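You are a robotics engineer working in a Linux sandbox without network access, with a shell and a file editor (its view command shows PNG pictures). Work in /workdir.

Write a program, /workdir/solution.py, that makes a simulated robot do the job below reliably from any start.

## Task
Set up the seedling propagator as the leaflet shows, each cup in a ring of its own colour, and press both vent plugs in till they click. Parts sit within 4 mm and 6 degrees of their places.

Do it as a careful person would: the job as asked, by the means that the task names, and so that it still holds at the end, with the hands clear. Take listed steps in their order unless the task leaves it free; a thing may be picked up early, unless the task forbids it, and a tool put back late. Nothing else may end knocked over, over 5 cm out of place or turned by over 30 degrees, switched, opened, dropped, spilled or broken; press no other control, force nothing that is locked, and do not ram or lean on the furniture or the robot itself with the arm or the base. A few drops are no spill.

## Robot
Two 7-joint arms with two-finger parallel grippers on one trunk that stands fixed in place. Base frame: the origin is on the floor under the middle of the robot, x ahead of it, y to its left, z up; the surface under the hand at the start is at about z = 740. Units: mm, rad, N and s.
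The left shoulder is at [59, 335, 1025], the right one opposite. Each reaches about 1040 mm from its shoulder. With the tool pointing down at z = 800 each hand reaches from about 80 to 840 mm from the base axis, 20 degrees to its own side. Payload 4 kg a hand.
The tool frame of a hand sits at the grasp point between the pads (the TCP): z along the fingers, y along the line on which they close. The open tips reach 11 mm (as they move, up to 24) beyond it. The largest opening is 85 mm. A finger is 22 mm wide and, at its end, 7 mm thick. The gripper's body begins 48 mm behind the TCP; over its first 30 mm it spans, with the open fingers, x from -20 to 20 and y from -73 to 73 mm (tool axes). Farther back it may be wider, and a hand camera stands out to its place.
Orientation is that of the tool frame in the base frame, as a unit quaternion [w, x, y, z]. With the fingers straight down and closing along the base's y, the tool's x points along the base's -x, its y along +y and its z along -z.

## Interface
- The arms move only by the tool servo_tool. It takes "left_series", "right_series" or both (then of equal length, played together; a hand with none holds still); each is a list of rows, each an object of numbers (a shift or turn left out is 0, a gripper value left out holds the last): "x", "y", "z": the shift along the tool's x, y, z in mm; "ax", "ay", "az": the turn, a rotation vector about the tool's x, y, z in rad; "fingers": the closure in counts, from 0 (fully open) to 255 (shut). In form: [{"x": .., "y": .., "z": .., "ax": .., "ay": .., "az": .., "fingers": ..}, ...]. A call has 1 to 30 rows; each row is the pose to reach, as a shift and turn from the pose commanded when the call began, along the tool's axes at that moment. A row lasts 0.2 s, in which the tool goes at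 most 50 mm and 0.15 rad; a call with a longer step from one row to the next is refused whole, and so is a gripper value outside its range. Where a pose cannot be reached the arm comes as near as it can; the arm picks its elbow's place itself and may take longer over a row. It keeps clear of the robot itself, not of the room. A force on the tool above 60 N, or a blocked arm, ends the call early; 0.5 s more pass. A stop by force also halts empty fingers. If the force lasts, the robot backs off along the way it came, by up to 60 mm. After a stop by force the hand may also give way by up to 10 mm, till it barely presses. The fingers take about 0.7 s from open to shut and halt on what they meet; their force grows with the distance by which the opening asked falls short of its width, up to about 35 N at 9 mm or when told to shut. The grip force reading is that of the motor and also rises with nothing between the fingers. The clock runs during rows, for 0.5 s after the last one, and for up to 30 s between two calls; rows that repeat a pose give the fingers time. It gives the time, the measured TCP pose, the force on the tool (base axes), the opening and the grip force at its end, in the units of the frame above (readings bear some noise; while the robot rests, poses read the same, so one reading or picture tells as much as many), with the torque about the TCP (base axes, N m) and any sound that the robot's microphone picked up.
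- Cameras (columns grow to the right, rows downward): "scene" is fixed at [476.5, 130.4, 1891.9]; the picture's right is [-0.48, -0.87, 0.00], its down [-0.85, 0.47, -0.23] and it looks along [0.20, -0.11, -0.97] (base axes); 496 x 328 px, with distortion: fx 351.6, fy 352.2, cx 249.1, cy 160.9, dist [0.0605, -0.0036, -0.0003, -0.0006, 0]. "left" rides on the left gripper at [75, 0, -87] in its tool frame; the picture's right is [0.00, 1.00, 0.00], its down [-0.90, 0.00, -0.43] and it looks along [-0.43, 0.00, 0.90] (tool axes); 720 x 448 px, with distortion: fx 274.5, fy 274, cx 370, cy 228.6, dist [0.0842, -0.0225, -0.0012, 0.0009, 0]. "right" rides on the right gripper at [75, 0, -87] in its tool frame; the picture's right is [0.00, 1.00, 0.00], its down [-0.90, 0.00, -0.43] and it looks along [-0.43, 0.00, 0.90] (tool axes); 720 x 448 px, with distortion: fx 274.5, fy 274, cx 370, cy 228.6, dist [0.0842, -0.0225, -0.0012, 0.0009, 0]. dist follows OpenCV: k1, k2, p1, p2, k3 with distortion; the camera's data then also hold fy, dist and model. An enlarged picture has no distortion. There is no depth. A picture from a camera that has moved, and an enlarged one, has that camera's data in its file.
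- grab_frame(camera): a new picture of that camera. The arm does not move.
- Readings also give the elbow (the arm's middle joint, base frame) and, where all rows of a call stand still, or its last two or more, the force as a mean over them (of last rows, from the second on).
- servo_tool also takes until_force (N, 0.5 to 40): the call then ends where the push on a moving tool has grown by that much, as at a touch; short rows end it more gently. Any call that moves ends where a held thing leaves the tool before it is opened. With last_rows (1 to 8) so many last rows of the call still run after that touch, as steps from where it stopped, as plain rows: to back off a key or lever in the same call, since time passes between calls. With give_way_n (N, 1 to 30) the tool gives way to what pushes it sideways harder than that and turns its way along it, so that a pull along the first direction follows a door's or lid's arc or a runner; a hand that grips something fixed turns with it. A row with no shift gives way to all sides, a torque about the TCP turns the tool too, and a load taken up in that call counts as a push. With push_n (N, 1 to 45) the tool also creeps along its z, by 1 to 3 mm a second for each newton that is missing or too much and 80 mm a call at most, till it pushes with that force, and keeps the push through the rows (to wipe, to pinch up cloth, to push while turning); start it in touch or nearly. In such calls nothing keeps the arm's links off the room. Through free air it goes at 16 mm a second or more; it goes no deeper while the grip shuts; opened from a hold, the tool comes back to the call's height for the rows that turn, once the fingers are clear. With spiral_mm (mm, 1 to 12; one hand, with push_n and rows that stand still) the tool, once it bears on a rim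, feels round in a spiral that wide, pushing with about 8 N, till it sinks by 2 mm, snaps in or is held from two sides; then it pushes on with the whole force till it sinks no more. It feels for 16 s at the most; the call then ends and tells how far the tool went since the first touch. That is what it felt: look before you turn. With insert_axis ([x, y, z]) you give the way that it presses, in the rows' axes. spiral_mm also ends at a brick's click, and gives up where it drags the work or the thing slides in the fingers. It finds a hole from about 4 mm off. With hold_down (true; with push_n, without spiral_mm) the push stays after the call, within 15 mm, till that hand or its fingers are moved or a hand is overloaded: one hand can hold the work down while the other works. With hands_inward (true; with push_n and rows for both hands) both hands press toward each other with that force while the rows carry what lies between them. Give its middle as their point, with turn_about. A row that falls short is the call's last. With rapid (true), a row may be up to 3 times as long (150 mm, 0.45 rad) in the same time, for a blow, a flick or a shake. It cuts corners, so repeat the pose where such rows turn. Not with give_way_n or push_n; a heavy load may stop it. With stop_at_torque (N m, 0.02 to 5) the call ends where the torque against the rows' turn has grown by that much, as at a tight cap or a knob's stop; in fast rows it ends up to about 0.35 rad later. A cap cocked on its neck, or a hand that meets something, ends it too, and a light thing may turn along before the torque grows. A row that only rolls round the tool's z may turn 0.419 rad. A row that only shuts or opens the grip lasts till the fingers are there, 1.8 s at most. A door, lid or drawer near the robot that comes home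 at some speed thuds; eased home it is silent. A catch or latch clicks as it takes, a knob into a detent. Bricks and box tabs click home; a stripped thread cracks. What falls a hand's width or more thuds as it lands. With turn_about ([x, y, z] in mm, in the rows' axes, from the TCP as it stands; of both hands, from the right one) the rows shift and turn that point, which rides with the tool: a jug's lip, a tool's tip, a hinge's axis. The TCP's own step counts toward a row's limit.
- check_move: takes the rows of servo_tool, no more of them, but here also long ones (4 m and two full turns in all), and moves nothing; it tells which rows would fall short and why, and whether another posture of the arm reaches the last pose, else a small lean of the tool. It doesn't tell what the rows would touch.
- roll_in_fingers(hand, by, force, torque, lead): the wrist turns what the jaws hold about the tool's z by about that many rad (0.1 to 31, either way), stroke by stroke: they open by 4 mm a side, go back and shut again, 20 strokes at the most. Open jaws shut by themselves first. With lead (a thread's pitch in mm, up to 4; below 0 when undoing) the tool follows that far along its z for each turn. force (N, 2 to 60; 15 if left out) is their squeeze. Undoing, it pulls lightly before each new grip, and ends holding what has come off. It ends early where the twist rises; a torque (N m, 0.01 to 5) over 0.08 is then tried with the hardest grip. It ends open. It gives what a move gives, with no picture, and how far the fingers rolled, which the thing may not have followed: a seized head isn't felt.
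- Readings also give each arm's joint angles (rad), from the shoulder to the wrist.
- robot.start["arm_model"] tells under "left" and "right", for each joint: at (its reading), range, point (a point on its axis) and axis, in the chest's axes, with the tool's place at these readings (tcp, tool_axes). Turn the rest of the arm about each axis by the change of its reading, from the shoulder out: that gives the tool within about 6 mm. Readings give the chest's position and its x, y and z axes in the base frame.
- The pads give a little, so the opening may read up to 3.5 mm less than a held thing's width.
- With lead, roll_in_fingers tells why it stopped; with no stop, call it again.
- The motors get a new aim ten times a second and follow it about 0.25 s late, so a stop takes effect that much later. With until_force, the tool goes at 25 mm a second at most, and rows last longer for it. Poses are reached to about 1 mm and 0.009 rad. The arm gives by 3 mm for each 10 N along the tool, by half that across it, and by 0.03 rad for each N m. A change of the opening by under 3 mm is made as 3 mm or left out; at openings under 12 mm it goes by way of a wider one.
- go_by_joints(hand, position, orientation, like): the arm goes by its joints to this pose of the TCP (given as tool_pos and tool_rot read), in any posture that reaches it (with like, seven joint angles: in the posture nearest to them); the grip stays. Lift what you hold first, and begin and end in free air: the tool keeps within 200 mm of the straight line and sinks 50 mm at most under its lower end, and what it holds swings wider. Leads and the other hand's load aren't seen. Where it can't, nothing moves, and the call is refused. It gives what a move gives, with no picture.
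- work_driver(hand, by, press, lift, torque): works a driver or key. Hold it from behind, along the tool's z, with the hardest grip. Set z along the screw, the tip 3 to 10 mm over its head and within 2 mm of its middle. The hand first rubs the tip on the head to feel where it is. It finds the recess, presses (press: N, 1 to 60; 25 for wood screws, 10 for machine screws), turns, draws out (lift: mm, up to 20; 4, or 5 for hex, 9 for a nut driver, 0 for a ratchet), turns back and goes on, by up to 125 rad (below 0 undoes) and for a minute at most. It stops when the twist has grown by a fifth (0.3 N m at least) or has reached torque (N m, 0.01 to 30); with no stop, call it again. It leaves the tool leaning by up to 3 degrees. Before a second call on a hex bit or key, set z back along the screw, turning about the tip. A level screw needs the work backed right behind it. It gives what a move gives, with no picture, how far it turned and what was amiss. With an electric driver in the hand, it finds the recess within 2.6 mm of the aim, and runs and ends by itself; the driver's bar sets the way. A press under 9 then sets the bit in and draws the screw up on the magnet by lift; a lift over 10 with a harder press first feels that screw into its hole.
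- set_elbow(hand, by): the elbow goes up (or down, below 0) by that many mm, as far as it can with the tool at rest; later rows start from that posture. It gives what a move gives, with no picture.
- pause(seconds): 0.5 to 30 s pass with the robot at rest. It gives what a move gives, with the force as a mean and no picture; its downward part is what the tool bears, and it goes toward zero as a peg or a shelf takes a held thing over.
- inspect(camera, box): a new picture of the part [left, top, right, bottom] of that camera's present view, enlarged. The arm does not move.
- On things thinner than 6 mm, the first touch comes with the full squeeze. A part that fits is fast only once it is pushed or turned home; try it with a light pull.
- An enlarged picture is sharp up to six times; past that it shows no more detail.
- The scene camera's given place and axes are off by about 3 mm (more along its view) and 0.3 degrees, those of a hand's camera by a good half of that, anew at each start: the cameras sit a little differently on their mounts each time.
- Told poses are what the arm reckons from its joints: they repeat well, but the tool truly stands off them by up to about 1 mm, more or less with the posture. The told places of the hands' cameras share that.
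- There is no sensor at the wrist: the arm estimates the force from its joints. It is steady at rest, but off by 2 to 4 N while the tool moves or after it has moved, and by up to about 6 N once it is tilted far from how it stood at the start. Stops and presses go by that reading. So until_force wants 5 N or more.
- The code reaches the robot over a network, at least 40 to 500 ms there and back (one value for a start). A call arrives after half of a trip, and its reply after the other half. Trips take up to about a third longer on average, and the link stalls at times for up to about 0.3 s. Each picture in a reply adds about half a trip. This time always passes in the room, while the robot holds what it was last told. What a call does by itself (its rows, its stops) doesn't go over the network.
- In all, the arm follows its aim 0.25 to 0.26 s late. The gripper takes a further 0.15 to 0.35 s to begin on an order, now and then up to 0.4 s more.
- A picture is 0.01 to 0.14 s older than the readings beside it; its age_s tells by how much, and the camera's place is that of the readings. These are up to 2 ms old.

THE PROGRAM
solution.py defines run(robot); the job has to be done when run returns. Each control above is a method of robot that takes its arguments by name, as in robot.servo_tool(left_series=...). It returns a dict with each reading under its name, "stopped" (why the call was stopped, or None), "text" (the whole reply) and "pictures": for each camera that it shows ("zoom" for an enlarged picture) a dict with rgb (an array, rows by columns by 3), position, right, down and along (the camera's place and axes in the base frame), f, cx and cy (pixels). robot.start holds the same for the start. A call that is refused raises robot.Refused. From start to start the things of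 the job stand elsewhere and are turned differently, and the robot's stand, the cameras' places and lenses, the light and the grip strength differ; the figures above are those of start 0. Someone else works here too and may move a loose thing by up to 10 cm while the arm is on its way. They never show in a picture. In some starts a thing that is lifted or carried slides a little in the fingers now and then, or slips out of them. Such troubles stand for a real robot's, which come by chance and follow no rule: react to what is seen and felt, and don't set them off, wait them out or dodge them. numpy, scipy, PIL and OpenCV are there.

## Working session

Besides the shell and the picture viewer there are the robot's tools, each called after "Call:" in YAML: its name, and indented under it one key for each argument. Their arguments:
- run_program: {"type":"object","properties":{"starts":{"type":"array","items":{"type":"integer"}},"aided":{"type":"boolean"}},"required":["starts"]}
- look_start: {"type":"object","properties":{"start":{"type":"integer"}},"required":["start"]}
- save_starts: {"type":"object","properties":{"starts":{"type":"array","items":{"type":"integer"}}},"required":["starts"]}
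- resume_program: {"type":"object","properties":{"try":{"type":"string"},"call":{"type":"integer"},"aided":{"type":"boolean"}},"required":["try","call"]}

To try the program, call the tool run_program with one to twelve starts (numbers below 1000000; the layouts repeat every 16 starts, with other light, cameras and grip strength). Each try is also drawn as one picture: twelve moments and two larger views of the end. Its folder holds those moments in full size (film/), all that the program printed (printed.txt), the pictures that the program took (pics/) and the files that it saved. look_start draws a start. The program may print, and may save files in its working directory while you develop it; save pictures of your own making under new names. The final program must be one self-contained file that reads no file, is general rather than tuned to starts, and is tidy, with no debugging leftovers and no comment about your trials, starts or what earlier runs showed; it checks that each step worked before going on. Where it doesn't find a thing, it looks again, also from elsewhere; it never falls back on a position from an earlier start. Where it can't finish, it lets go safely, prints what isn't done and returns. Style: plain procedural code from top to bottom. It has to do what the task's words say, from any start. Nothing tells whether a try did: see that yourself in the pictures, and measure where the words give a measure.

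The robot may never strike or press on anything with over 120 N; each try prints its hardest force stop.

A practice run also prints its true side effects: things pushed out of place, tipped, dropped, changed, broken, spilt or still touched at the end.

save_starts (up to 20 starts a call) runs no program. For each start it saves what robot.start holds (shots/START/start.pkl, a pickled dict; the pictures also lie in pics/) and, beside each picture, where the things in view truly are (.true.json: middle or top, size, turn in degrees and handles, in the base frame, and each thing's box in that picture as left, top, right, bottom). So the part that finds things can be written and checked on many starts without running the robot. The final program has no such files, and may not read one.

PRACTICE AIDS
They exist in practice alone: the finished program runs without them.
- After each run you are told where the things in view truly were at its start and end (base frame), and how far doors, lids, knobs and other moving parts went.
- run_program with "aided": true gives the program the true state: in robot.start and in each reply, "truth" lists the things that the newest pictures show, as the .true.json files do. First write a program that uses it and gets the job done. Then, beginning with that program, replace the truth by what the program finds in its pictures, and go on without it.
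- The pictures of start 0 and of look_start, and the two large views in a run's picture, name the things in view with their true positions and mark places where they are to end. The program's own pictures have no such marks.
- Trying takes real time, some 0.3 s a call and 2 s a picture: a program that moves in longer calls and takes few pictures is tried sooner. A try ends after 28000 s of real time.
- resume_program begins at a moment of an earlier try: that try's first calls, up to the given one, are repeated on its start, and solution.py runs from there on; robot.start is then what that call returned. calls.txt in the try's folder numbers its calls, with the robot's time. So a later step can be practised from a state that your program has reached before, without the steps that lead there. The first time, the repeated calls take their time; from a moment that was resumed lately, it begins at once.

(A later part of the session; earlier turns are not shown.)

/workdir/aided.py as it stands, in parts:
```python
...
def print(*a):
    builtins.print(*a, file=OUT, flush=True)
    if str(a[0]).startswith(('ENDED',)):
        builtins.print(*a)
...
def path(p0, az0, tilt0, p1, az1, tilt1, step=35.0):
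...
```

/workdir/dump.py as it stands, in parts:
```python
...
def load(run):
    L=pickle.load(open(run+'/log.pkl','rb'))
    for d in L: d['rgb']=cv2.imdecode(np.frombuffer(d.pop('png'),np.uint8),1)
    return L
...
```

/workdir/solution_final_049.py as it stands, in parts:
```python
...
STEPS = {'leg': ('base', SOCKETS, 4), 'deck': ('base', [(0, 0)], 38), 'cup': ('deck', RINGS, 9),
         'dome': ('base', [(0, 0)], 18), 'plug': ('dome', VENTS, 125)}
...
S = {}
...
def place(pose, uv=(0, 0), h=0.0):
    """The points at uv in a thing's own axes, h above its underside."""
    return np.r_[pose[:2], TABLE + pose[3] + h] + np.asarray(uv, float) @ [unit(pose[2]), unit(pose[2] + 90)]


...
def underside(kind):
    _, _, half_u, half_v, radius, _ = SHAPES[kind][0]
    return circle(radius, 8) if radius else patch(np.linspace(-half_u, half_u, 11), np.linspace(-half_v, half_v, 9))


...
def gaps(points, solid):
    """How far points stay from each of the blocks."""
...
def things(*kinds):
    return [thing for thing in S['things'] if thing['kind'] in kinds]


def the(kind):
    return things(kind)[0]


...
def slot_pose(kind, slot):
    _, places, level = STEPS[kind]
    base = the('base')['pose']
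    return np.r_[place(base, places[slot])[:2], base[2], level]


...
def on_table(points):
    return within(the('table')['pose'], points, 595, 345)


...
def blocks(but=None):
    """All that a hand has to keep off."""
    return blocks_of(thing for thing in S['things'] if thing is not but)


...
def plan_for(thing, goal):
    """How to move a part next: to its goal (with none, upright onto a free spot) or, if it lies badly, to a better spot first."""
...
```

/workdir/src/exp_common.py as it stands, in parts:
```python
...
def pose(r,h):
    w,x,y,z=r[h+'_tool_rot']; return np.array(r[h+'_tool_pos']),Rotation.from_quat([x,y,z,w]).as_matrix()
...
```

View /workdir/runs/052_start1028/film.png

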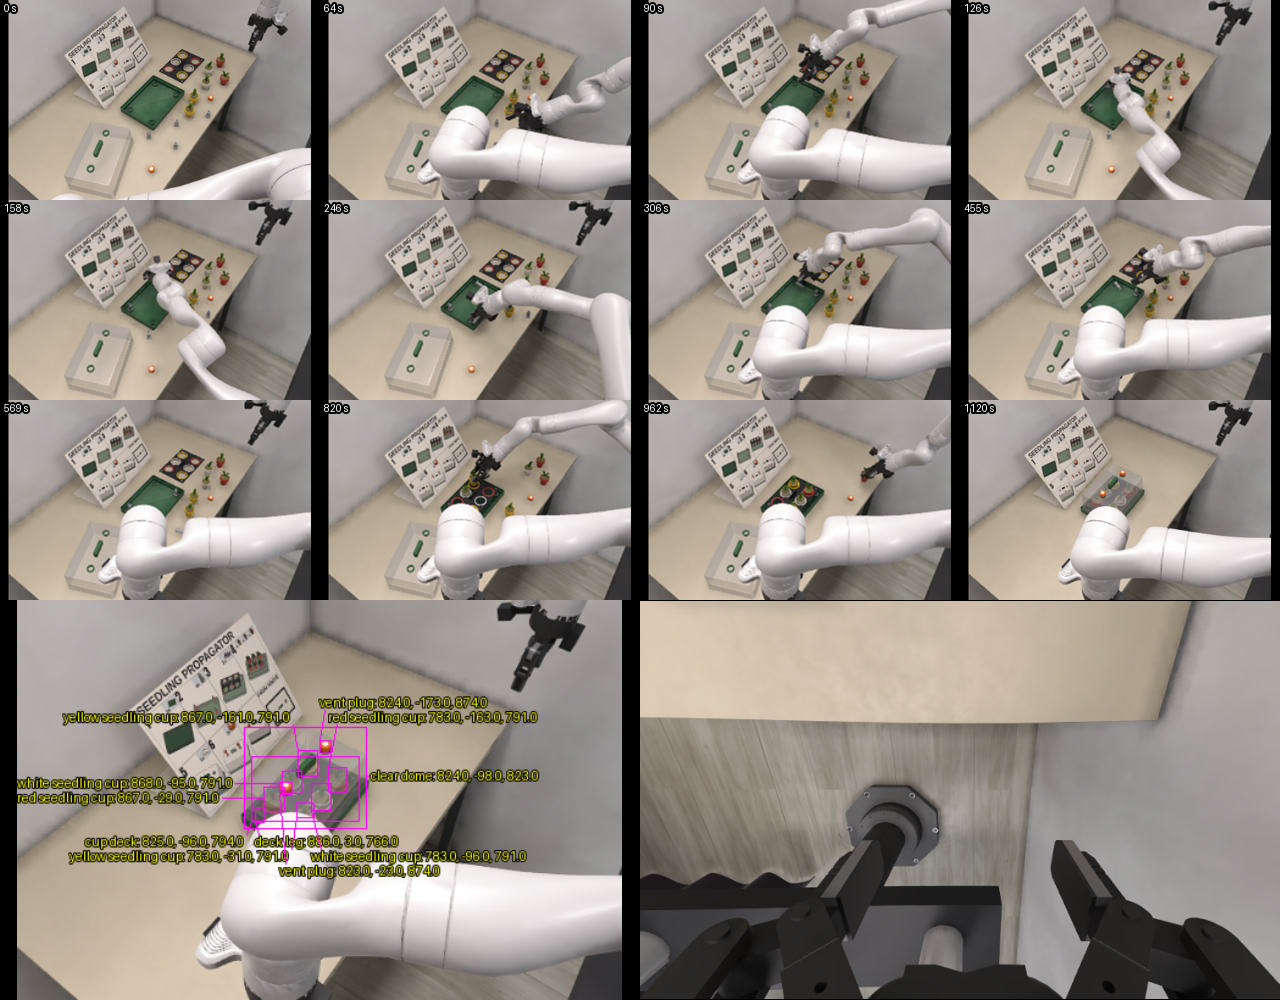

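```bash
cd /workdir; cat > src/t60.py <<'E'
import re,glob,numpy as np
rows=[]
num=lambda s:np.array([float(v) for v in s.split()])
for f in sorted(glob.glob('/workdir/runs/0[3-5]*/log.txt')):
    L=open(f).read().split('\n'); tilt=None; carrier=None; part=None
    for i,l in enumerate(L):
        if l.startswith('PLAN') and '->' in l:
            b=re.findall(r'\[([^\]]*)\]',l); last=num(b[-1])[1]; tilt=last
        m=re.match(r'\s+fit (socket|vent) (\S+) \[([^\]]*)\] err \[([^\]]*)\]',l)
        if m:
            k=m.group(1); e=num(m.group(4))[:2]; q=num(m.group(3))
            c=[re.match(r'\s+fit (base|dome) (\S+) \[([^\]]*)\] err \[([^\]]*)\]',x) for x in L[i-2:i]]
            c=max([x for x in c if x],key=lambda x:float(x.group(2)),default=None)
            if c is None: continue
            p=num(c.group(3)); a=np.radians(p[2]); R=np.array([[np.cos(a),-np.sin(a)],[np.sin(a),np.cos(a)]])
            uv=[(-99,62.5),(99,62.5),(-99,-62.5),(99,-62.5)] if k=='socket' else [(-75,0),(75,0)]
            pred=min((p[:2]+R@u for u in uv),key=lambda g:np.linalg.norm(g-q[:2]))
            d=q[:2]-pred
            off=None;short=None
            for x in L[i:i+12]:
                mm=re.match(r'\s+FELT3 short (\S+) .*true off \[([^\]]*)\]',x)
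                if mm: short=float(mm.group(1)); off=num(mm.group(2)); break
            if off is None: continue
            rows.append((k,f.split('/')[-2],tilt,float(m.group(2)),np.linalg.norm(d),np.linalg.norm(off),np.linalg.norm(off-d),short))
for k in ('socket','vent'):
    R=[r for r in rows if r[0]==k]; print(k,len(R))
    for t in sorted({r[2] for r in R}):
        A=np.array([r[3:] for r in R if r[2]==t]); print('  tilt',t,'n',len(A),'match %.2f min %.2f'%(A[:,0].mean(),A[:,0].min()),'corr mean %.1f max %.1f'%(A[:,1].mean(),A[:,1].max()),'off mean %.1f max %.1f'%(A[:,2].mean(),A[:,2].max()),'uncorrected mean %.1f max %.1f'%(A[:,3].mean(),A[:,3].max()),'rim',(A[:,4]>(3.2 if k=='socket' else 6)).sum())
    for r in sorted(R,key=lambda r:-r[4])[:10]: print('   ',r[1],r[2],np.round(r[3:],2))
E
python3 src/t60.py
```

```text
socket 286
  tilt 25.0 n 2 match 0.74 min 0.73 corr mean 0.4 max 0.4 off mean 1.3 max 1.5 uncorrected mean 1.0 max 1.1 rim 0
  tilt 30.0 n 36 match 0.70 min 0.59 corr mean 1.0 max 4.4 off mean 0.8 max 1.8 uncorrected mean 1.1 max 4.4 rim 6
  tilt 35.0 n 136 match 0.66 min 0.51 corr mean 1.2 max 4.6 off mean 0.8 max 1.8 uncorrected mean 1.5 max 5.6 rim 23
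  tilt 40.0 n 1 match 0.61 min 0.61 corr mean 1.5 max 1.5 off mean 1.8 max 1.8 uncorrected mean 1.9 max 1.9 rim 0
  tilt 45.0 n 6 match 0.62 min 0.58 corr mean 0.8 max 1.5 off mean 0.9 max 1.5 uncorrected mean 1.4 max 1.9 rim 1
  tilt 50.0 n 70 match 0.61 min 0.53 corr mean 1.3 max 2.6 off mean 0.8 max 2.5 uncorrected mean 1.3 max 2.7 rim 0
  tilt 55.0 n 27 match 0.53 min 0.44 corr mean 1.2 max 2.7 off mean 1.0 max 1.8 uncorrected mean 1.3 max 3.0 rim 5
  tilt 60.0 n 5 match 0.49 min 0.47 corr mean 1.0 max 2.1 off mean 1.0 max 1.1 uncorrected mean 1.3 max 1.6 rim 1
  tilt 65.0 n 3 match 0.33 min 0.28 corr mean 6.1 max 7.5 off mean 6.5 max 8.7 uncorrected mean 2.3 max 2.9 rim 3
    052_start1028 65.0 [0.28 7.49 8.73 1.41 7.5 ]
    036_start156 65.0 [0.3  6.56 3.91 2.66 9.4 ]
    047_start331 35.0 [0.63 4.6  1.12 5.62 0.1 ]
    032_start239 35.0 [0.71 4.55 0.5  4.68 1.  ]
    032_start127 30.0 [0.74 4.42 0.5  4.38 0.7 ]
    041_start308 65.0 [0.4  4.3  6.95 2.88 7.7 ]
    048_start337 35.0 [0.67 4.24 1.12 5.34 1.1 ]
    036_start155 35.0 [0.64 4.17 0.5  3.87 0.5 ]
    047_start333 35.0 [0.59 3.81 0.5  4.29 1.  ]
    050_start375 30.0 [0.7  3.5  0.5  3.47 1.1 ]
vent 108
  tilt 35.0 n 99 match 0.58 min 0.52 corr mean 0.2 max 0.9 off mean 0.4 max 1.3 uncorrected mean 0.5 max 1.5 rim 0
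  tilt 40.0 n 9 match 0.59 min 0.55 corr mean 0.2 max 0.4 off mean 0.4 max 1.0 uncorrected mean 0.6 max 1.3 rim 0
    048_start337 35.0 [0.59 0.86 0.   0.86 1.2 ]
    036_start134 35.0 [0.63 0.55 0.   0.55 1.3 ]
    033_start202 35.0 [0.56 0.55 1.04 1.23 1.  ]
    041_start308 35.0 [0.52 0.54 0.   0.54 1.  ]
    043_start1009 35.0 [0.53 0.53 0.   0.53 1.2 ]
    032_start239 35.0 [0.58 0.53 1.   1.5  0.9 ]
    036_start152 35.0 [0.53 0.52 0.3  0.24 0.6 ]
    032_start239 35.0 [0.54 0.52 1.   0.5  0.8 ]
    048_start345 35.0 [0.61 0.51 0.3  0.33 1.3 ]
    048_start344 35.0 [0.59 0.51 0.   0.51 1.5 ]
```

```bash
cd /workdir; for f in t44 t45 t46 t47 t50 t51 t52; do echo "== $f"; head -c 900 src/$f.py; done; python3 -c "
import pickle;W=pickle.load(open('worlds.pkl','rb'));print(type(W),len(W));k=list(W)[0] if isinstance(W,dict) else 0;print(k,W[k][:5])"
```

```text
== t44
exec(open('/workdir/src/vt.py').read())
import sys,re
from multiprocessing import Pool
def work(run):
    try: L=load(run)
    except Exception: return []
    out=[]
    m=re.search(r"lens \{(.*?)\}",open(run+'/log.txt').read()); lens=eval('{'+m[1]+'}') if m else {}
    for i,d in enumerate(L):
        if d['tag'].startswith('sight_base') and d['tag'].endswith('dome') and d['truth']:
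            s=lens.get(d['hand'][0],1); d=dict(d,f=d['f']*s,fy=d['fy']*s); pic=dev(d)
            tb=truths([d],'base')
            if not tb: continue
            tb=tp(tb[0]); tb[3]=0; base=locate(pic,'base',tb,25); cups=[tp(t) for t in truths([d],'cup')]
            if base is None: continue
            for k,uv in enumerate(RINGS):
                g=np.r_[place(base,uv)[:2],0,9]
                c=min(cups,key=lambda c:apart(c,g)); ok=apart(c,g)<6 and c[3]<12
                m,q=fit(pic,'cup',g,4.0); sc=f== t45
exec(open('/workdir/src/t21.py').read().split("if __name__")[0])
from multiprocessing import Pool
def work(a):
    run,i,mode=a
    pics=survey_pics(run,i); S['things']=[]; S['empty']=[]; take_stock(pics); S['things']=things('table','leaflet','base')
    base=the('base')['pose']
    for kind in ('leg','deck','cup'):
        for slot in range(len(STEPS[kind][1])):
            if mode=='cup2' and kind=='cup' and slot==2 or mode=='deck' and kind!='leg': continue
            S['things'].append(dict(kind=kind,pose=slot_pose(kind,slot),slot=slot,colour=None))
    pics=survey_pics(run,i); t0=time.process_time(); take_stock(pics); np.set_printoptions(precision=0)
    return '%s %.1fs\n  '%(a,time.process_time()-t0)+'; '.join('%s %s %s %.2f'%(t.get('colour') or '',t['kind'],t['pose'],t.get('score',0)) for t in S['things'][3:] if t['slot'] is None)+'\n  true '+' '.join(str(tp(t)[[0,1,3]]) for t in== t46
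exec(open('/workdir/src/vt.py').read())
import sys
L=load(glob.glob('/workdir/runs/'+sys.argv[1].replace('_','_start'))[0]); last=None
for i,d in enumerate(L):
    if not d['truth']: continue
    legs=[t for t in truths([d],'leg') if t['centre'][2]>755]; k=truths([d],'deck'); b=truths([d],'base')
    s=(sorted(t['tilt'] for t in legs if t['tilt']>3),[(int(t['foot_top_z'][0]),t['tilt']) for t in k])
    if s!=last and k: print(i,d['tag'],s,[(tp(k[0])-tp(b[0]))[:3]] if b else ''); last=s
== t47
exec(open('/workdir/src/vt.py').read())
import sys,re
from multiprocessing import Pool
def work(run):
    try: L=load(run)
    except Exception: return []
    out=[]
    m=re.search(r"lens \{(.*?)\}",open(run+'/log.txt').read()); lens=eval('{'+m[1]+'}') if m else {}
    for i,d in enumerate(L):
        if d['tag'].startswith('sight_base') and d['tag'].endswith('deck') and d['truth']:
            s=lens.get(d['hand'][0],1); d=dict(d,f=d['f']*s,fy=d['fy']*s); pic=dev(d)
            tb=truths([d],'base')
            if not tb: continue
            tb=tp(tb[0]); tb[3]=0; base=locate(pic,'base',tb,25); legs=truths([d],'leg')
            if base is None or not legs: continue
            for k,uv in enumerate(SOCKETS):
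                g=np.r_[place(base,uv)[:2],0,4]
                t=min(legs,key=lambda c:apart(tp(c),g)); c=tp(t); ok=apart(c,g)<6 and t['tilt']<8
                m,q=fit(pic,'leg== t50
import re,glob,numpy as np
np.set_printoptions(precision=1,suppress=True,linewidth=200)
num=lambda s: np.array([float(v) for v in s.split()])
rows=[]
for f in sorted(glob.glob('/workdir/runs/03[2-6]*/log.txt')+glob.glob('/workdir/runs/04[1-9]*/log.txt')+glob.glob('/workdir/runs/05*/log.txt')):
    tag=None; sb=None; hv=None; kind=None; fits=[]
    L=open(f).read().split('\n')
    for i,l in enumerate(L):
        m=re.match(r'  #\d+ pic \d+ (\S+)',l)
        if m:
            fs=[]
            for k in L[i+1:i+40]:
                if not k.startswith('    fit'): break
                mm=re.match(r'    fit (\w+) ([\d.]+) \[(.*?)\] err \[(.*?)\]',k)
                if mm and mm[1]=='base': fs.append((float(mm[2]),num(mm[4])))
            if 'sight_base' in m[1] and fs: sb=max(fs[:2],key=lambda a:a[0])
            if 'aim' in m[1] and fs: hv=max(fs[:2],key=lambda a:a[0])
        m=re.match(r== t51
import sys,glob,pickle,numpy as np,cv2
sys.path.insert(0,'/workdir')
import final as F
np.set_printoptions(precision=2,suppress=True,linewidth=200)
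def feats(pic,pose,radius,h,centre=(0,0)):
    uv=F.pixels(pic,F.place(pose,F.circle(radius,24,centre),h)[None])
    seen=F.sample(pic['levelled'],uv)[F.sample(pic['free'],uv)>0.5]
    if len(seen)<4: return None
    r,g,b=np.log(seen+0.03).T
    return np.median(b-g),np.median(r-g),len(seen)
R=[];C={}
import re
for f in sorted(glob.glob('/workdir/runs/03[3-6]*/log.pkl')+glob.glob('/workdir/runs/04[178]*/log.pkl')):
    L=pickle.load(open(f,'rb')); txt=open(f[:-3]+'txt').read().split('\n')
    fits={}
    for i,l in enumerate(txt):
        m=re.match(r'  #\d+ pic (\d+) ',l)
        if m:
            fs=[]
            for k in txt[i+1:i+12]:
                mm=re.match(r'    fit (\w+) ([\d.]+) \[(.*?)\]',k)
                if not mm: break
   == t52
import sys,glob,pickle,re,numpy as np,cv2
sys.path.insert(0,'/workdir')
import final as F
def feats(pics,pose,radius=21.7,h=46.5):
    uvs=[F.pixels(pic,F.place(pose,F.circle(radius,24),h)[None]) for pic in pics]
    seen=np.vstack([F.sample(pic['levelled'],uv)[F.sample(pic['free'],uv)>0.5] for pic,uv in zip(pics,uvs)])
    if len(seen)<4: return None
    r,g,b=np.log(seen+0.03).T
    return np.median(b-g),np.median(r-g)
dev=lambda d,tint: F.develop(dict(d,rgb=cv2.imdecode(np.frombuffer(d['png'],np.uint8),1)),d['p'],d['R'],d['width'],tint)
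out=[]
for f in sorted(glob.glob('/workdir/runs/03[2-6]*/log.pkl')+glob.glob('/workdir/runs/04[1378]*/log.pkl')):
    L=pickle.load(open(f,'rb')); txt=open(f[:-3]+'txt').read().split('\n')
    if len(L)<12 or not L[0]['truth']: continue
    fits={}
    for i,l in enumerate(txt):
        m=re.match(r'  #\d+ pic (\d+) ',l)
        if m:
            fs=[]<class 'dict'> 16
0 [{'kind': 'table', 'pose': array([837.5, -35. , -90. ,   0. ]), 'colour': None, 'slot': None}, {'kind': 'leaflet', 'pose': array([ 962.5, -105. ,  -90. ,    0. ]), 'colour': None, 'slot': None}, {'kind': 'base', 'pose': array([770., -45., -90.,   0.]), 'colour': None, 'slot': None}, {'kind': 'leg', 'pose': array([532.5,  -5. ,   0. ,   0. ]), 'colour': None, 'slot': None}, {'kind': 'leg', 'pose': array([562.5, 300. ,   0. ,   0. ]), 'colour': None, 'slot': None}]
```

```bash
cd /workdir; cat > src/t61.py <<'E'
import re,glob,numpy as np
for f in sorted(glob.glob('/workdir/runs/0[3-5]*/log.txt')):
    cur=[]
    for l in open(f).read().split('\n')+['PLAN']:
        m=re.match(r'\s+FELT3 short (\S+) .*\] (\w+) true off \[([^\]]*)\] yaw (\S+) z (\S+) tilt (\S+)',l)
        if m: cur.append(m.groups())
        elif l.startswith('PLAN') or 'let_go' in l:
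            if len(cur)>=4: print(f.split('/')[-2],cur[0][1],len(cur),[c[0] for c in cur],'last off',cur[-1][2],'z',cur[-1][4],'tilt',cur[-1][5])
            cur=[]
E
python3 src/t61.py | cut -c1-200; cat src/x_mess.py; cat src/exp_common.py | head -30
```

```text
032_start230 deck 8 ['8.1', '8.1', '8.1', '8.2', '8.1', '8.6', '12.2', '10.0'] last off 0. 0. z 38 tilt 1
033_start297 leg 6 ['6.6', '5.5', '7.1', '5.3', '6.3', '0.7'] last off -0.5  1.  z 4 tilt 1
036_start152 cup 9 ['11.9', '11.9', '11.5', '10.7', '10.8', '10.7', '11.3', '10.7', '11.3'] last off 0.3 0.9 z 18 tilt 4
036_start155 cup 10 ['18.2', '18.4', '18.7', '18.4', '18.4', '18.0', '18.8', '18.3', '19.5', '18.0'] last off -0.8  0.6 z 20 tilt 1
036_start156 leg 7 ['9.4', '9.8', '7.9', '9.4', '8.0', '9.6', '2.5'] last off 1.5 0.  z 4 tilt 0
036_start158 cup 8 ['12.0', '12.5', '12.3', '12.1', '12.2', '11.2', '18.6', '10.8'] last off -1.9  2.1 z 18 tilt 1
041_start308 leg 10 ['7.7', '7.7', '7.6', '7.7', '7.4', '5.4', '7.5', '7.5', '7.0', '4.7'] last off 0.5 0.  z 8 tilt 1
041_start308 leg 4 ['4.2', '4.2', '11.2', '9.8'] last off  0.5 -1.  z 9 tilt 0
047_start329 leg 4 ['5.4', '4.9', '5.8', '0.8'] last off 0.5 1.  z 4 tilt 1
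048_start344 leg 6 ['4.8', '5.5', '7.8', '6.2', '6.7', '0.5'] last off -0.5  1.  z 4 tilt 0
050_start368 cup 8 ['18.3', '15.8', '19.6', '18.5', '17.7', '17.7', '19.3', '14.0'] last off -4.2 -4.3 z 25 tilt 40
050_start370 leg 6 ['5.7', '6.0', '7.9', '7.7', '7.2', '1.2'] last off -0.5  1.  z 4 tilt 0
052_start1028 leg 9 ['7.5', '7.5', '7.4', '7.8', '7.8', '7.6', '7.4', '7.8', '7.5'] last off  9.5 -1.  z 11 tilt 0
_install = install
def install(thing, slot, plan):
    hand, kind = plan['hand'], thing['kind']; h = int(abs(S['robot'].start['left_tool_pos'][0]) * 10 + abs(S['robot'].start['right_tool_pos'][1]) * 10)
    if kind == 'deck' and not _D.get('B') and h % 2:
        _D['B'] = True; _log('MESS deck'); print('MESS deck')
        station = aim(hand, kind, slot, plan['put']) + np.r_[5, 6, 0, 3, 0]
        move(hand, shifted(station, stance(hand)[2] - station[2])); feel_down(hand, shifted(station, 20), 10, 8); feel_down(hand, station, 2, 5); let_go()
        travel(hand, viewpoint(hand, station, kind)); pic = look(hand); pose = locate(pic, kind, slot_pose(kind, slot), 20)
        S['rings'] = [colour_at([pic], pose, 25.3, 6, uv) for uv in RINGS]
        thing.update(slot=slot, pose=slot_pose(kind, slot)); return
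    if kind == 'cup' and len(open_slots('cup')) == 1 and not _D.get('A'):
        _D['A'] = True; _log('MESS cup'); print('MESS cup')
        station = aim(hand, kind, slot, plan['put'])
        g = slot_pose(kind, slot); b = the('base')['pose']; u, v = RINGS[slot]
        d = place(b, (u + 14 * np.sign(u), v - 26 * np.sign(v)) if u else (u + 18, v + 14 * np.sign(v)))[:2] - g[:2]
        station = shifted(station, 33) + np.r_[d, 0, 0, 0]
        move(hand, shifted(station, stance(hand)[2] - station[2])); feel_down(hand, shifted(station, 12), 10, 8); feel_down(hand, shifted(station, -1), 2, 5); let_go()
        thing.update(slot=slot, pose=slot_pose(kind, slot)); return
    _install(thing, slot, plan)
_seat_dome = seat_dome
def seat_dome(hand, station):
    if not _D.get('C'):
        _D['C'] = True; h = int(abs(S['robot'].start['left_tool_pos'][1]) * 10); off = 3 * unit(45 * (h % 8)); print('MESS dome', off)
        station = station + np.r_[off, 0, 0]
    _seat_dome(hand, station)
import numpy as np
from scipy.spatial.transform import Rotation
G={}
def pose(r,h):
    w,x,y,z=r[h+'_tool_rot']; return np.array(r[h+'_tool_pos']),Rotation.from_quat([x,y,z,w]).as_matrix()
def show(tag,r,h):
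    G['r']=r
    tr=[(t['name'].split()[-1][:3],[int(v) for v in t['centre']],t['tilt']) for t in r.get('truth',[]) if t['name'].split()[-1] in('dome','base') or t['tilt']>2 or (t['name'].endswith('plug') and t['centre'][2]>800)]
    print(tag,r['t'],r[h+'_tool_pos'],r[h+'_ft_force'],r[h+'_gripper_width'],r.get('heard'),(r['stopped'] or '')[:60],tr)
def mv(robot,h,ds,tag,fingers=None,**kw):
    p,R=pose(G['r'],h)
    rows=[dict(zip('xyz',map(float,R.T@np.array(d,float)))) for d in ds]
    if fingers is not None:
        for r in rows: r['fingers']=fingers
    r=robot.servo_tool(**{h+'_series':rows},**kw); show(tag,r,h); return r
```

```bash
cd /workdir; cat > src/t62.py <<'E'
import sys,pickle,time,copy,importlib,numpy as np
sys.path.insert(0,'/workdir')
F=importlib.import_module(sys.argv[1]); from multiprocessing import Pool
np.set_printoptions(precision=0,suppress=True)
W=pickle.load(open('/workdir/worlds.pkl','rb'))
def work(a):
    mode,n=a; rng=np.random.default_rng(n); S=F.S
    S.update(things=copy.deepcopy(W[n%16]),tried=[],empty=[],load=None)
    base=F.the('base')['pose']
    def fitit(kind,k):
        slots=rng.permutation(len(F.STEPS[kind][1]))[:k]
        for t,s in zip(F.things(kind),slots): t.update(slot=int(s),pose=F.slot_pose(kind,int(s)))
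    if mode=='legin': fitit('leg',rng.integers(0,4)); part='leg'
    else: fitit('leg',4); fitit('deck',1); fitit('cup',rng.integers(0,6)); part='cup'
    t=F.things(part)[-1]; t['kind']='fallen '+part
    for _ in range(500):
        if mode=='legin': pose=np.r_[F.place(base,rng.uniform(-1,1,2)*(110,75))[:2],rng.uniform(0,360),4]
        elif mode=='cupin': pose=np.r_[F.place(base,rng.uniform(-1,1,2)*(90,55))[:2],rng.uniform(0,360),42]
        else: pose=np.r_[base[:2]+rng.uniform(-1,1,2)*(200,350),rng.uniform(0,360),0]
        h=8 if part=='leg' else 12
        if F.gaps(F.place(pose,0.9*F.underside(t['kind']),h),F.blocks(t)).min()>0 and F.on_table(F.place(pose,F.underside(t['kind']))): break
    t['pose']=pose; t0=time.process_time(); p=F.plan_for(t,None)
    how='none' if p is None else 'roll' if 'way' in p else 'stand' if 'lean' in p['grip'] else 'detour'
    uv=(pose[:2]-base[:2])
    return mode,n,how,pose,uv,None if p is None else round(p['effort'],1),round(time.process_time()-t0)
if __name__=='__main__':
    mode,a,b=sys.argv[2],int(sys.argv[3]),int(sys.argv[4])
    with Pool(2) as P: R=P.map(work,[(mode,n) for n in range(a,b)],1)
    import collections; print(mode,collections.Counter(r[2] for r in R),'cpu max',max(r[6] for r in R))
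    for r in R:
        if r[2] in('none','roll') or r[5]>25: print(*r[1:])
E
cp solution_final_049.py v049.py; OMP_NUM_THREADS=1 timeout 560 python3 src/t62.py v049 legin 0 64
```

```text
legin Counter({'detour': 44, 'roll': 18, 'stand': 2}) cpu max 19
2 roll [714. -64. 216.   4.] [-61. -69.] 29.2 7
9 roll [867. -15. 258.   4.] [ 42. -23.] 25.1 1
10 roll [717. -17. 185.   4.] [-53. -72.] 30.0 11
11 roll [719.  -0. 341.   4.] [-56.  95.] 26.6 6
13 roll [813. 147. 294.   4.] [-9. 92.] 25.0 11
15 roll [805.  33. 124.   4.] [33. 78.] 25.1 5
19 roll [749. 102. 259.   4.] [-28.  97.] 25.3 4
23 roll [765. -13. 235.   4.] [-58.  82.] 26.6 4
26 roll [802. 150. 293.   4.] [32. 95.] 28.2 7
37 roll [803.  50. 115.   4.] [30. 95.] 25.1 6
39 roll [793. -15. 209.   4.] [-29.  80.] 25.5 9
42 roll [800. -24.  34.   4.] [ 30. -79.] 25.1 10
43 roll [813. -34.  95.   4.] [38. 61.] 25.1 2
44 roll [ 722. -221.  122.    4.] [-51. -79.] 25.7 14
50 roll [846.  -6.  85.   4.] [ 71. -11.] 25.3 2
52 roll [ 810. -196.    6.    4.] [ -15. -103.] 26.0 6
55 roll [782. -33. 177.   4.] [-40.  62.] 25.1 7
57 roll [814.  83. 261.   4.] [-11.  76.] 25.1 1
```

```bash
cd /workdir; OMP_NUM_THREADS=1 timeout 280 python3 src/t62.py v049 cupin 0 40; OMP_NUM_THREADS=1 timeout 280 python3 src/t62.py v049 cupout 0 40
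```

```text
cupin Counter({'detour': 16, 'stand': 12, 'roll': 12}) cpu max 29
3 roll [766.  75. 186.  42.] [-12.  70.] 25.1 17
4 roll [794. -33. 347.  42.] [-31.  59.] 25.1 26
5 roll [821. -27. 200.  42.] [48. 18.] 25.1 17
7 roll [ 830. -168.   52.   42.] [  8. -73.] 25.0 12
15 roll [797.  19. 124.  42.] [24. 64.] 25.1 12
20 roll [ 859. -148.    2.   42.] [ 34. -55.] 25.0 14
25 roll [879.  63. 283.  42.] [54. 55.] 25.1 2
27 roll [ 820. -160.  109.   42.] [ 45. -65.] 25.0 6
30 roll [ 820. -167.   85.   42.] [ 47. -72.] 25.0 3
32 roll [ 789. -129.  299.   42.] [ 19. -84.] 25.0 23
36 roll [801. -42.  71.  42.] [-24.  51.] 25.1 17
37 roll [739. -82. 102.  42.] [-34. -37.] 25.1 16
cupout Counter({'stand': 21, 'roll': 12, 'detour': 7}) cpu max 34
0 roll [944. 176.   1.   0.] [174. 221.] 26.7 22
4 roll [ 946. -320.  314.    0.] [ 121. -228.] 25.0 5
7 roll [ 972. -441.  296.    0.] [ 149. -346.] 25.0 4
9 roll [ 651. -339.  299.    0.] [-174. -346.] 26.3 10
11 roll [ 946. -396.   47.    0.] [ 171. -301.] 25.0 5
12 roll [931. 108.   1.   0.] [159. 251.] 71.0 32
14 roll [877.  56. 168.   0.] [105. 151.] 27.6 9
17 roll [ 865. -384.   91.    0.] [  95. -339.] 25.0 2
24 roll [ 925. -382.  267.    0.] [ 150. -289.] 25.0 3
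25 roll [702. 351. 283.   0.] [-123.  344.] 25.0 10
32 roll [ 586. -232.  219.    0.] [-184. -187.] 26.3 10
33 roll [714. 134. 196.   0.] [-56. 179.] 25.7 12
```

```bash
cd /workdir; cat src/x_drop.py; cat src/x_slip.py; grep -h "PLAN.*fallen\|PLAN roll" runs/0[34]*/log.txt | awk '{print $2,$3,$4}' | sed 's/\[.*//' | sort | uniq -c
```

```text
def _run(robot):
    S.update(robot=robot, now=robot.start, things=[], tint={}, load=None, heard='', wary=True)
    for hand in SIDE: unfold(hand)
    survey(0)
    S['rings'] = 'white red yellow white yellow red'.split()
    todo = things('leg')[:3] + things('cup')[:5] + things('plug')
    for thing in todo:
        try:
            kind = thing['kind']; goal = slot_pose(kind, 0); goal[3] = max(goal[3], 9)
            plan = plans(kind, thing['pose'], goal, GRIPS[kind], blocks(thing))[0]; hand = plan['hand']; _D['kind'] = kind
            make_room(hand); pick(thing, plan)
            a = stance(hand); d = (goal[:2] - a[:2]); d = d / np.linalg.norm(d)
            top = shifted(a, 80); move(hand, top)
            p, R = tool(hand); S['load'] = None
            rows = [dict(zip('xyz', (R.T @ np.r_[d * s, 0]).tolist()), fingers=0) for s in (2, 15, 35, 55, 75, 75)]
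            servo(hand, rows); move(hand, shifted(stance(hand), 40))
            S['now'] = robot.pause(seconds=3)
            S['things'] = [t for t in S['things'] if t is not thing]
        except (Mishap, robot.Refused, IndexError) as why:
            print('skip', why); S['load'] = None; withdraw()
    global take_stock
    seen = {}
    def take_stock(pics):
        for d in _LOG[-6:]:
            for t in d['truth']: seen[t['name'], tuple(t['centre'])] = t
    survey(0); seen.clear(); survey(1)
    odd = [t for t in seen.values() if t['tilt'] > 5 and t['name'] != 'leaflet']
    print([(t['name'][:1] + t['name'][-3:], [int(v) for v in t['centre']], t['tilt']) for t in odd])
    for t in odd:
        if t['centre'][2] < 700: continue
        pose = np.r_[t['centre'][:2], 0, 0]
        hand = 'left' if pose[1] > 0 else 'right'
        for az, tilt in ((0, 45), (-50 * SIDE[hand], 30), (-60 * SIDE[hand], -20)):
            st = shifted(grip_station(pose, az, tilt, dict(width=45, low=12, behind=0)), 115, 30)
            if np.linalg.norm(arm(hand, st)) > REACH: continue
            try:
                make_room(hand); travel(hand, st); _D['kind'] = 'close %d %d' % tuple(t['centre'][:2]); look(hand)
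            except (Mishap, robot.Refused) as why: print('noview', why)

SLIP = ('deck', 'dome')
_hover = hover
_X = dict(done=set(), watch=None, fails=0)
def hover(hand, station, kind):
    if kind in SLIP and kind not in _X['done']:
        _X['done'].add(kind)
        rng = np.random.default_rng(int(S['robot'].start['pictures']['left']['rgb'].sum()) + ord(kind[1]))
        near = shifted(station, LANDINGS[kind]['rise'], LANDINGS[kind]['back'])
        gap, stations = route(hand, stance(hand), near, hand_outline(hand), blocks(S['load']['thing']))
        path = course(stance(hand), stations, 32); f = rng.uniform(0.3, 0.95)
        k = max(int(f * len(path)) - 2, 1)
        for i in range(0, k, 4):
            move(hand, *path[i:min(i + 4, k)]); mind_elbow(hand)
        p, R = tool(hand); w = S['load']['grip']['width']
        servo(hand, [dict(row(p, R, s[:3], axes(s)), fingers=closure(min(w + 20, 85))) for s in path[k:k + 4]])
        S['now'] = S['robot'].pause(seconds=1.5)
        _X['watch'] = kind
        raise Mishap('DROPPED %s at %.2f' % (kind, f))
    _hover(hand, station, kind)
_ts2 = take_stock
def take_stock(pics):
    _ts2(pics)
    if _X['watch']:
        seen = {(t['name'], tuple(t['centre'])): t for d in _LOG[-6:] for t in d['truth']}
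        print('LANDED', [(t['name'][-4:], [int(v) for v in t['centre']], int(t['yaw']), t['tilt']) for t in seen.values() if t['name'].endswith(_X['watch']) or t['tilt'] > 3 and t['name'] != 'leaflet'], 'listed', [t['pose'] for t in things(_X['watch'])])
        _X['watch'] = None
_choose = choose
def choose(kind):
    if kind == 'plug': raise _Stop('reached plug')
    try:
        r = _choose(kind); _X['fails'] = 0; return r
    except Mishap:
        _X['fails'] += 1
        if _X['fails'] >= 3: raise _Stop('stuck at ' + kind)
        raise
     12 fallen cup 
     23 fallen leg 
     22 none fallen leg
      2 roll fallen cup
      1 roll fallen leg
```

```bash
cd /workdir; for f in $(grep -l "was not gripped" runs/0[3-5]*/log.txt); do echo $f; grep -B1 "was not gripped" $f | grep -v "^--" | cut -c1-110 | head -6; done; sed -n 346,356p runs/052_start1028/log.txt | cut -c1-170; cat src/ed.py ed.py 2>/dev/null | head -20
```

```text
runs/032_start231/log.txt
  #351 712 pick/fingers l [951.0, 334.0, 895.2] F[1.3, 0.7, 2.5] w0.0 el[431, 249, 1206] q[0.2, 1.1, 0.6, 1.0,
PRINT Looking again, as the dome was not gripped
runs/036_start152/log.txt
  #86 224 pick/fingers l [612.5, 226.4, 769.0] F[-1.3, 3.2, -0.5] w20.8 el[357, 107, 1221] q[0.7, 1.1, 0.5, 1.
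PRINT Looking again, as the fallen leg was not gripped
  #108 290 pick/fingers l [612.0, 227.0, 769.2] F[-1.1, 3.3, 0.6] w20.8 el[347, 82, 1206] q[0.7, 1.1, 0.6, 1.2
PRINT Looking again, as the fallen leg was not gripped
runs/043_start1015/log.txt
  #169 419 pick/fingers l [657.4, 83.2, 764.2] F[3.9, -3.7, 2.4] w21.5 el[360, 71, 1167] q[0.7, 1.2, 0.6, 2.1,
PRINT Looking again, as the fallen leg was not gripped
  #192 496 pick/fingers l [658.4, 82.5, 762.8] F[-0.6, -4.8, 2.4] w21.5 el[448, 455, 1129] q[-0.3, 1.3, -0.7, 
PRINT Looking again, as the fallen leg was not gripped
  #213 562 pick/fingers l [659.7, 81.2, 764.8] F[-0.8, -3.6, 2.8] w21.1 el[425, 539, 1015] q[-0.5, 1.6, -1.2, 
PRINT Looking again, as the fallen leg was not gripped
runs/046_start1015/log.txt
  #55 553 pick/fingers r [845.5, -181.9, 773.0] F[1.7, 0.0, 1.0] w21.5 el[425, -170, 1159] q[0.4, 1.2, 0.7, 0.
PRINT Looking again, as the fallen leg was not gripped
runs/047_start335/log.txt
  #208 383 pick/fingers r [640.9, -465.8, 800.5] F[-0.1, 2.0, 2.1] w40.3 el[417, -181, 1192] q[0.4, 1.2, 0.8, 
PRINT Looking again, as the cup was not gripped
  #240 449 pick/fingers r [636.0, -466.7, 800.3] F[-0.2, 0.9, 1.0] w40.6 el[399, -163, 1209] q[0.5, 1.1, 0.8, 
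PRINT Looking again, as the cup was not gripped
runs/050_start368/log.txt
  #410 830 pick/fingers r [689.4, -169.6, 840.3] F[-0.4, 0.3, 3.0] w40.4 el[338, -249, 1329] q[0.3, 0.8, 0.1, 
PRINT Looking again, as the cup was not gripped
  #581 1179 pick/fingers l [702.0, -161.4, 842.8] F[0.9, -0.8, 1.9] w40.4 el[315, 88, 1255] q[0.8, 1.0, 0.2, 1
PRINT Looking again, as the cup was not gripped
  #632 1307 pick/fingers r [698.9, -175.4, 841.5] F[1.0, -0.7, 1.5] w40.4 el[330, -254, 1338] q[0.3, 0.7, 0.1,
PRINT Looking again, as the cup was not gripped
runs/050_start369/log.txt
  #151 301 pick/fingers r [782.4, -134.1, 808.8] F[-0.3, 0.1, 1.8] w0.0 el[376, -199, 1268] q[0.4, 0.9, 0.1, 1
PRINT Looking again, as the deck was not gripped
  #179 372 pick/fingers r [791.5, -170.5, 808.8] F[0.2, -1.4, 2.3] w0.0 el[384, -222, 1271] q[0.3, 0.9, 0.1, 1
PRINT Looking again, as the deck was not gripped
runs/050_start371/log.txt
  #209 481 pick/fingers r [680.8, -83.0, 796.9] F[-0.8, 0.5, 3.6] w8.1 el[289, -58, 1250] q[0.9, 1.0, 0.8, 1.5
PRINT Looking again, as the leg was not gripped
  #325 805 pick/fingers l [706.8, -73.8, 798.1] F[0.4, 0.0, -1.5] w0.0 el[422, 165, 1159] q[0.4, 1.2, 0.4, 0.8
PRINT Looking again, as the leg was not gripped
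runs/050_start374/log.txt
  #550 1351 pick/fingers r [691.6, -125.8, 839.3] F[-1.6, -3.7, -5.3] w40.2 el[365, -283, 1310] q[0.2, 0.8, -0
PRINT Looking again, as the cup was not gripped
runs/050_start378/log.txt
  #308 769 pick/fingers l [744.0, 30.6, 812.8] F[0.6, -1.0, 2.1] w0.0 el[445, 220, 1152] q[0.3, 1.3, 0.4, 0.6,
PRINT Looking again, as the deck was not gripped
  #415 1068 pick/fingers l [743.5, 36.3, 809.5] F[-0.2, -2.1, 1.5] w0.0 el[459, 255, 1136] q[0.2, 1.3, 0.4, 0.
PRINT Looking again, as the deck was not gripped
  #444 1151 pick/fingers l [743.4, 30.7, 811.7] F[0.0, -2.9, 2.6] w0.0 el[452, 267, 1160] q[0.2, 1.2, -0.0, 0.
PRINT Looking again, as the deck was not gripped
runs/052_start1028/log.txt
  #193 392 pick/fingers r [854.7, -182.8, 771.3] F[-1.0, 0.1, -4.5] w21.6 el[403, -148, 1186] q[0.5, 1.2, 0.3,
PRINT Looking again, as the fallen leg was not gripped
PLAN fallen leg [ 860.  -182.5  165.     4. ] -> [622.5 -57.5 205.    0. ] effort 11.4 right [-15.  45.] [25. 45.] 15 4.6s
  #188 380 examine/examine/travel/move r [717.8, -133.5, 931.0] F[-1.4, 0.3, -3.4] w85.1 el[287, -198, 1353] q[0.5, 0.7, 0.2, 1.5, 0.7, 0.4, -1.2]  
  #189 382 examine/examine/travel/move r [822.5, -172.7, 882.0] F[-1.7, -0.6, -4.7] w85.1 el[356, -172, 1277] q[0.5, 0.9, 0.3, 1.3, 0.7, 0.4, -1.2]  
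  #190 pic 35 examine/examine/look
    EXAMINED True fallen leg None [ 862.5 -185.   162.     4. ] 0.62
  #191 389 pick/move r [854.3, -181.9, 805.4] F[-0.8, -0.1, -4.5] w30.8 el[397, -161, 1211] q[0.5, 1.1, 0.3, 1.1, 0.7, 0.4, -1.3]  
  #192 391 pick/feel_down/feel_down/move r [854.3, -182.1, 771.2] F[-1.2, 0.3, -4.3] w30.8 el[403, -146, 1186] q[0.5, 1.2, 0.3, 1.1, 0.7, 0.3, -1.4]  
    FELT10 short -0.4 miss [-0.1  0.3] 
  #193 392 pick/fingers r [854.7, -182.8, 771.3] F[-1.0, 0.1, -4.5] w21.6 el[403, -148, 1186] q[0.5, 1.2, 0.3, 1.1, 0.7, 0.3, -1.4]  
PRINT Looking again, as the fallen leg was not gripped
  #194 394 withdraw/fingers r [854.7, -182.8, 771.4] F[-0.9, 0.1, -4.6] w29.2 el[403, -148, 1186] q[0.5, 1.2, 0.3, 1.1, 0.7, 0.3, -1.4]  
def sub(f,a,b):
    f='/workdir/src/'+f; s=open(f).read(); assert s.count(a)==1,(f,a,s.count(a)); open(f,'w').write(s.replace(a,b))
def cut(f,a,b,new=''):
    f='/workdir/src/'+f; s=open(f).read(); i=s.index(a); j=s.index(b,i); open(f,'w').write(s[:i]+new+s[j:])
```

```bash
cd /workdir; awk '($1>=159&&$1<=176)||($1>=193&&$1<=209)||($1>=353)' runs/051_start1028/calls.txt | awk '{printf "%s:%s%s ", $1,$2,($4=="servo_tool"?"":"("$4")")}'; echo; grep -m1 STOCK runs/052_start1028/log.txt | cut -c1-900; grep STOCK runs/052_start1028/log.txt | sed -n 3p | cut -c1-900
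```

```text
159:288.6(grab_frame) 160:294.6 161:295.9 162:297.8 163:300.8 164:301.8 165:303.5 166:306.5 167:307.4 168:309.6 169:312.5 170:314.1 171:316.2 172:318.0 173:319.8 174:320.7 175:322.5 176:322.6(grab_frame) 193:370.2(grab_frame) 194:377.0 195:378.2 196:380.5 197:383.4 198:384.4 199:386.7 200:389.6 201:390.6 202:392.8 203:395.8 204:397.4 205:399.5 206:401.5 207:403.1 208:405.0 209:405.1(grab_frame) 353:759.3(grab_frame) 354:788.9 355:790.9 356:790.9(grab_frame) 357:797.8 358:798.9 359:799.9 360:801.1 361:801.8 362:803.0 363:804.0 364:805.2 365:806.1 366:807.3 367:808.2 368:809.3 369:810.3 370:811.5 371:812.4 372:813.2 373:814.0 374:814.8 375:815.9 
STOCK table [892.5 -87.5 -90.    0. ] 0.00; leaflet [1005. -140.  -86.    0.] 0.00; base [825.  -92.5 -90.    0. ] 0.00; deck [ 850.  -392.5  -90.     0. ] 0.81; dome [805. 270. -69.   0.] 0.90; leg [607.5  47.5   0.    0. ] 0.89; leg [ 575.  -172.5    0.     0. ] 0.89; leg [727.5  70.    0.    0. ] 0.84; leg [665. -50.   0.   0.] 0.75; white cup [ 707.5 -410.     0.     0. ] 0.93; white cup [ 672.5 -317.5    0.     0. ] 0.90; red cup [ 685.  -502.5    0.     0. ] 0.88; red cup [ 610.  -397.5    0.     0. ] 0.86; yellow cup [ 647.5 -127.5    0.     0. ] 0.78; yellow cup [ 672.5 -205.     0.     0. ] 0.76; plug [630. 185.   0.   0.] 0.93; plug [ 612.5 -267.5    0.     0. ] 0.91
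STOCK table [892.5 -87.5 -90.    0. ] 0.00; leaflet [1007.5 -137.5  -86.     0. ] 0.00; base [825. -95. -90.   0.] 0.00; leg [887.5   4.  -90.    4. ] 0; leg [ 762.5 -194.   -90.     4. ] 3; leg [762.5   4.  -90.    4. ] 2; deck [ 852.5 -390.   -90.     0. ] 0.86; dome [805. 270. -69.   0.] 0.96; fallen leg [ 860.  -182.5  165.     4. ] 0.72; white cup [ 707.5 -410.     0.     0. ] 0.94; white cup [ 672.5 -317.5    0.     0. ] 0.90; red cup [ 610.  -397.5    0.     0. ] 0.88; red cup [ 687.5 -502.5    0.     0. ] 0.82; yellow cup [ 650.  -127.5    0.     0. ] 0.79; yellow cup [ 675. -205.    0.    0.] 0.78; plug [630. 185.   0.   0.] 0.97; plug [ 612.5 -267.5    0.     0. ] 0.96
```

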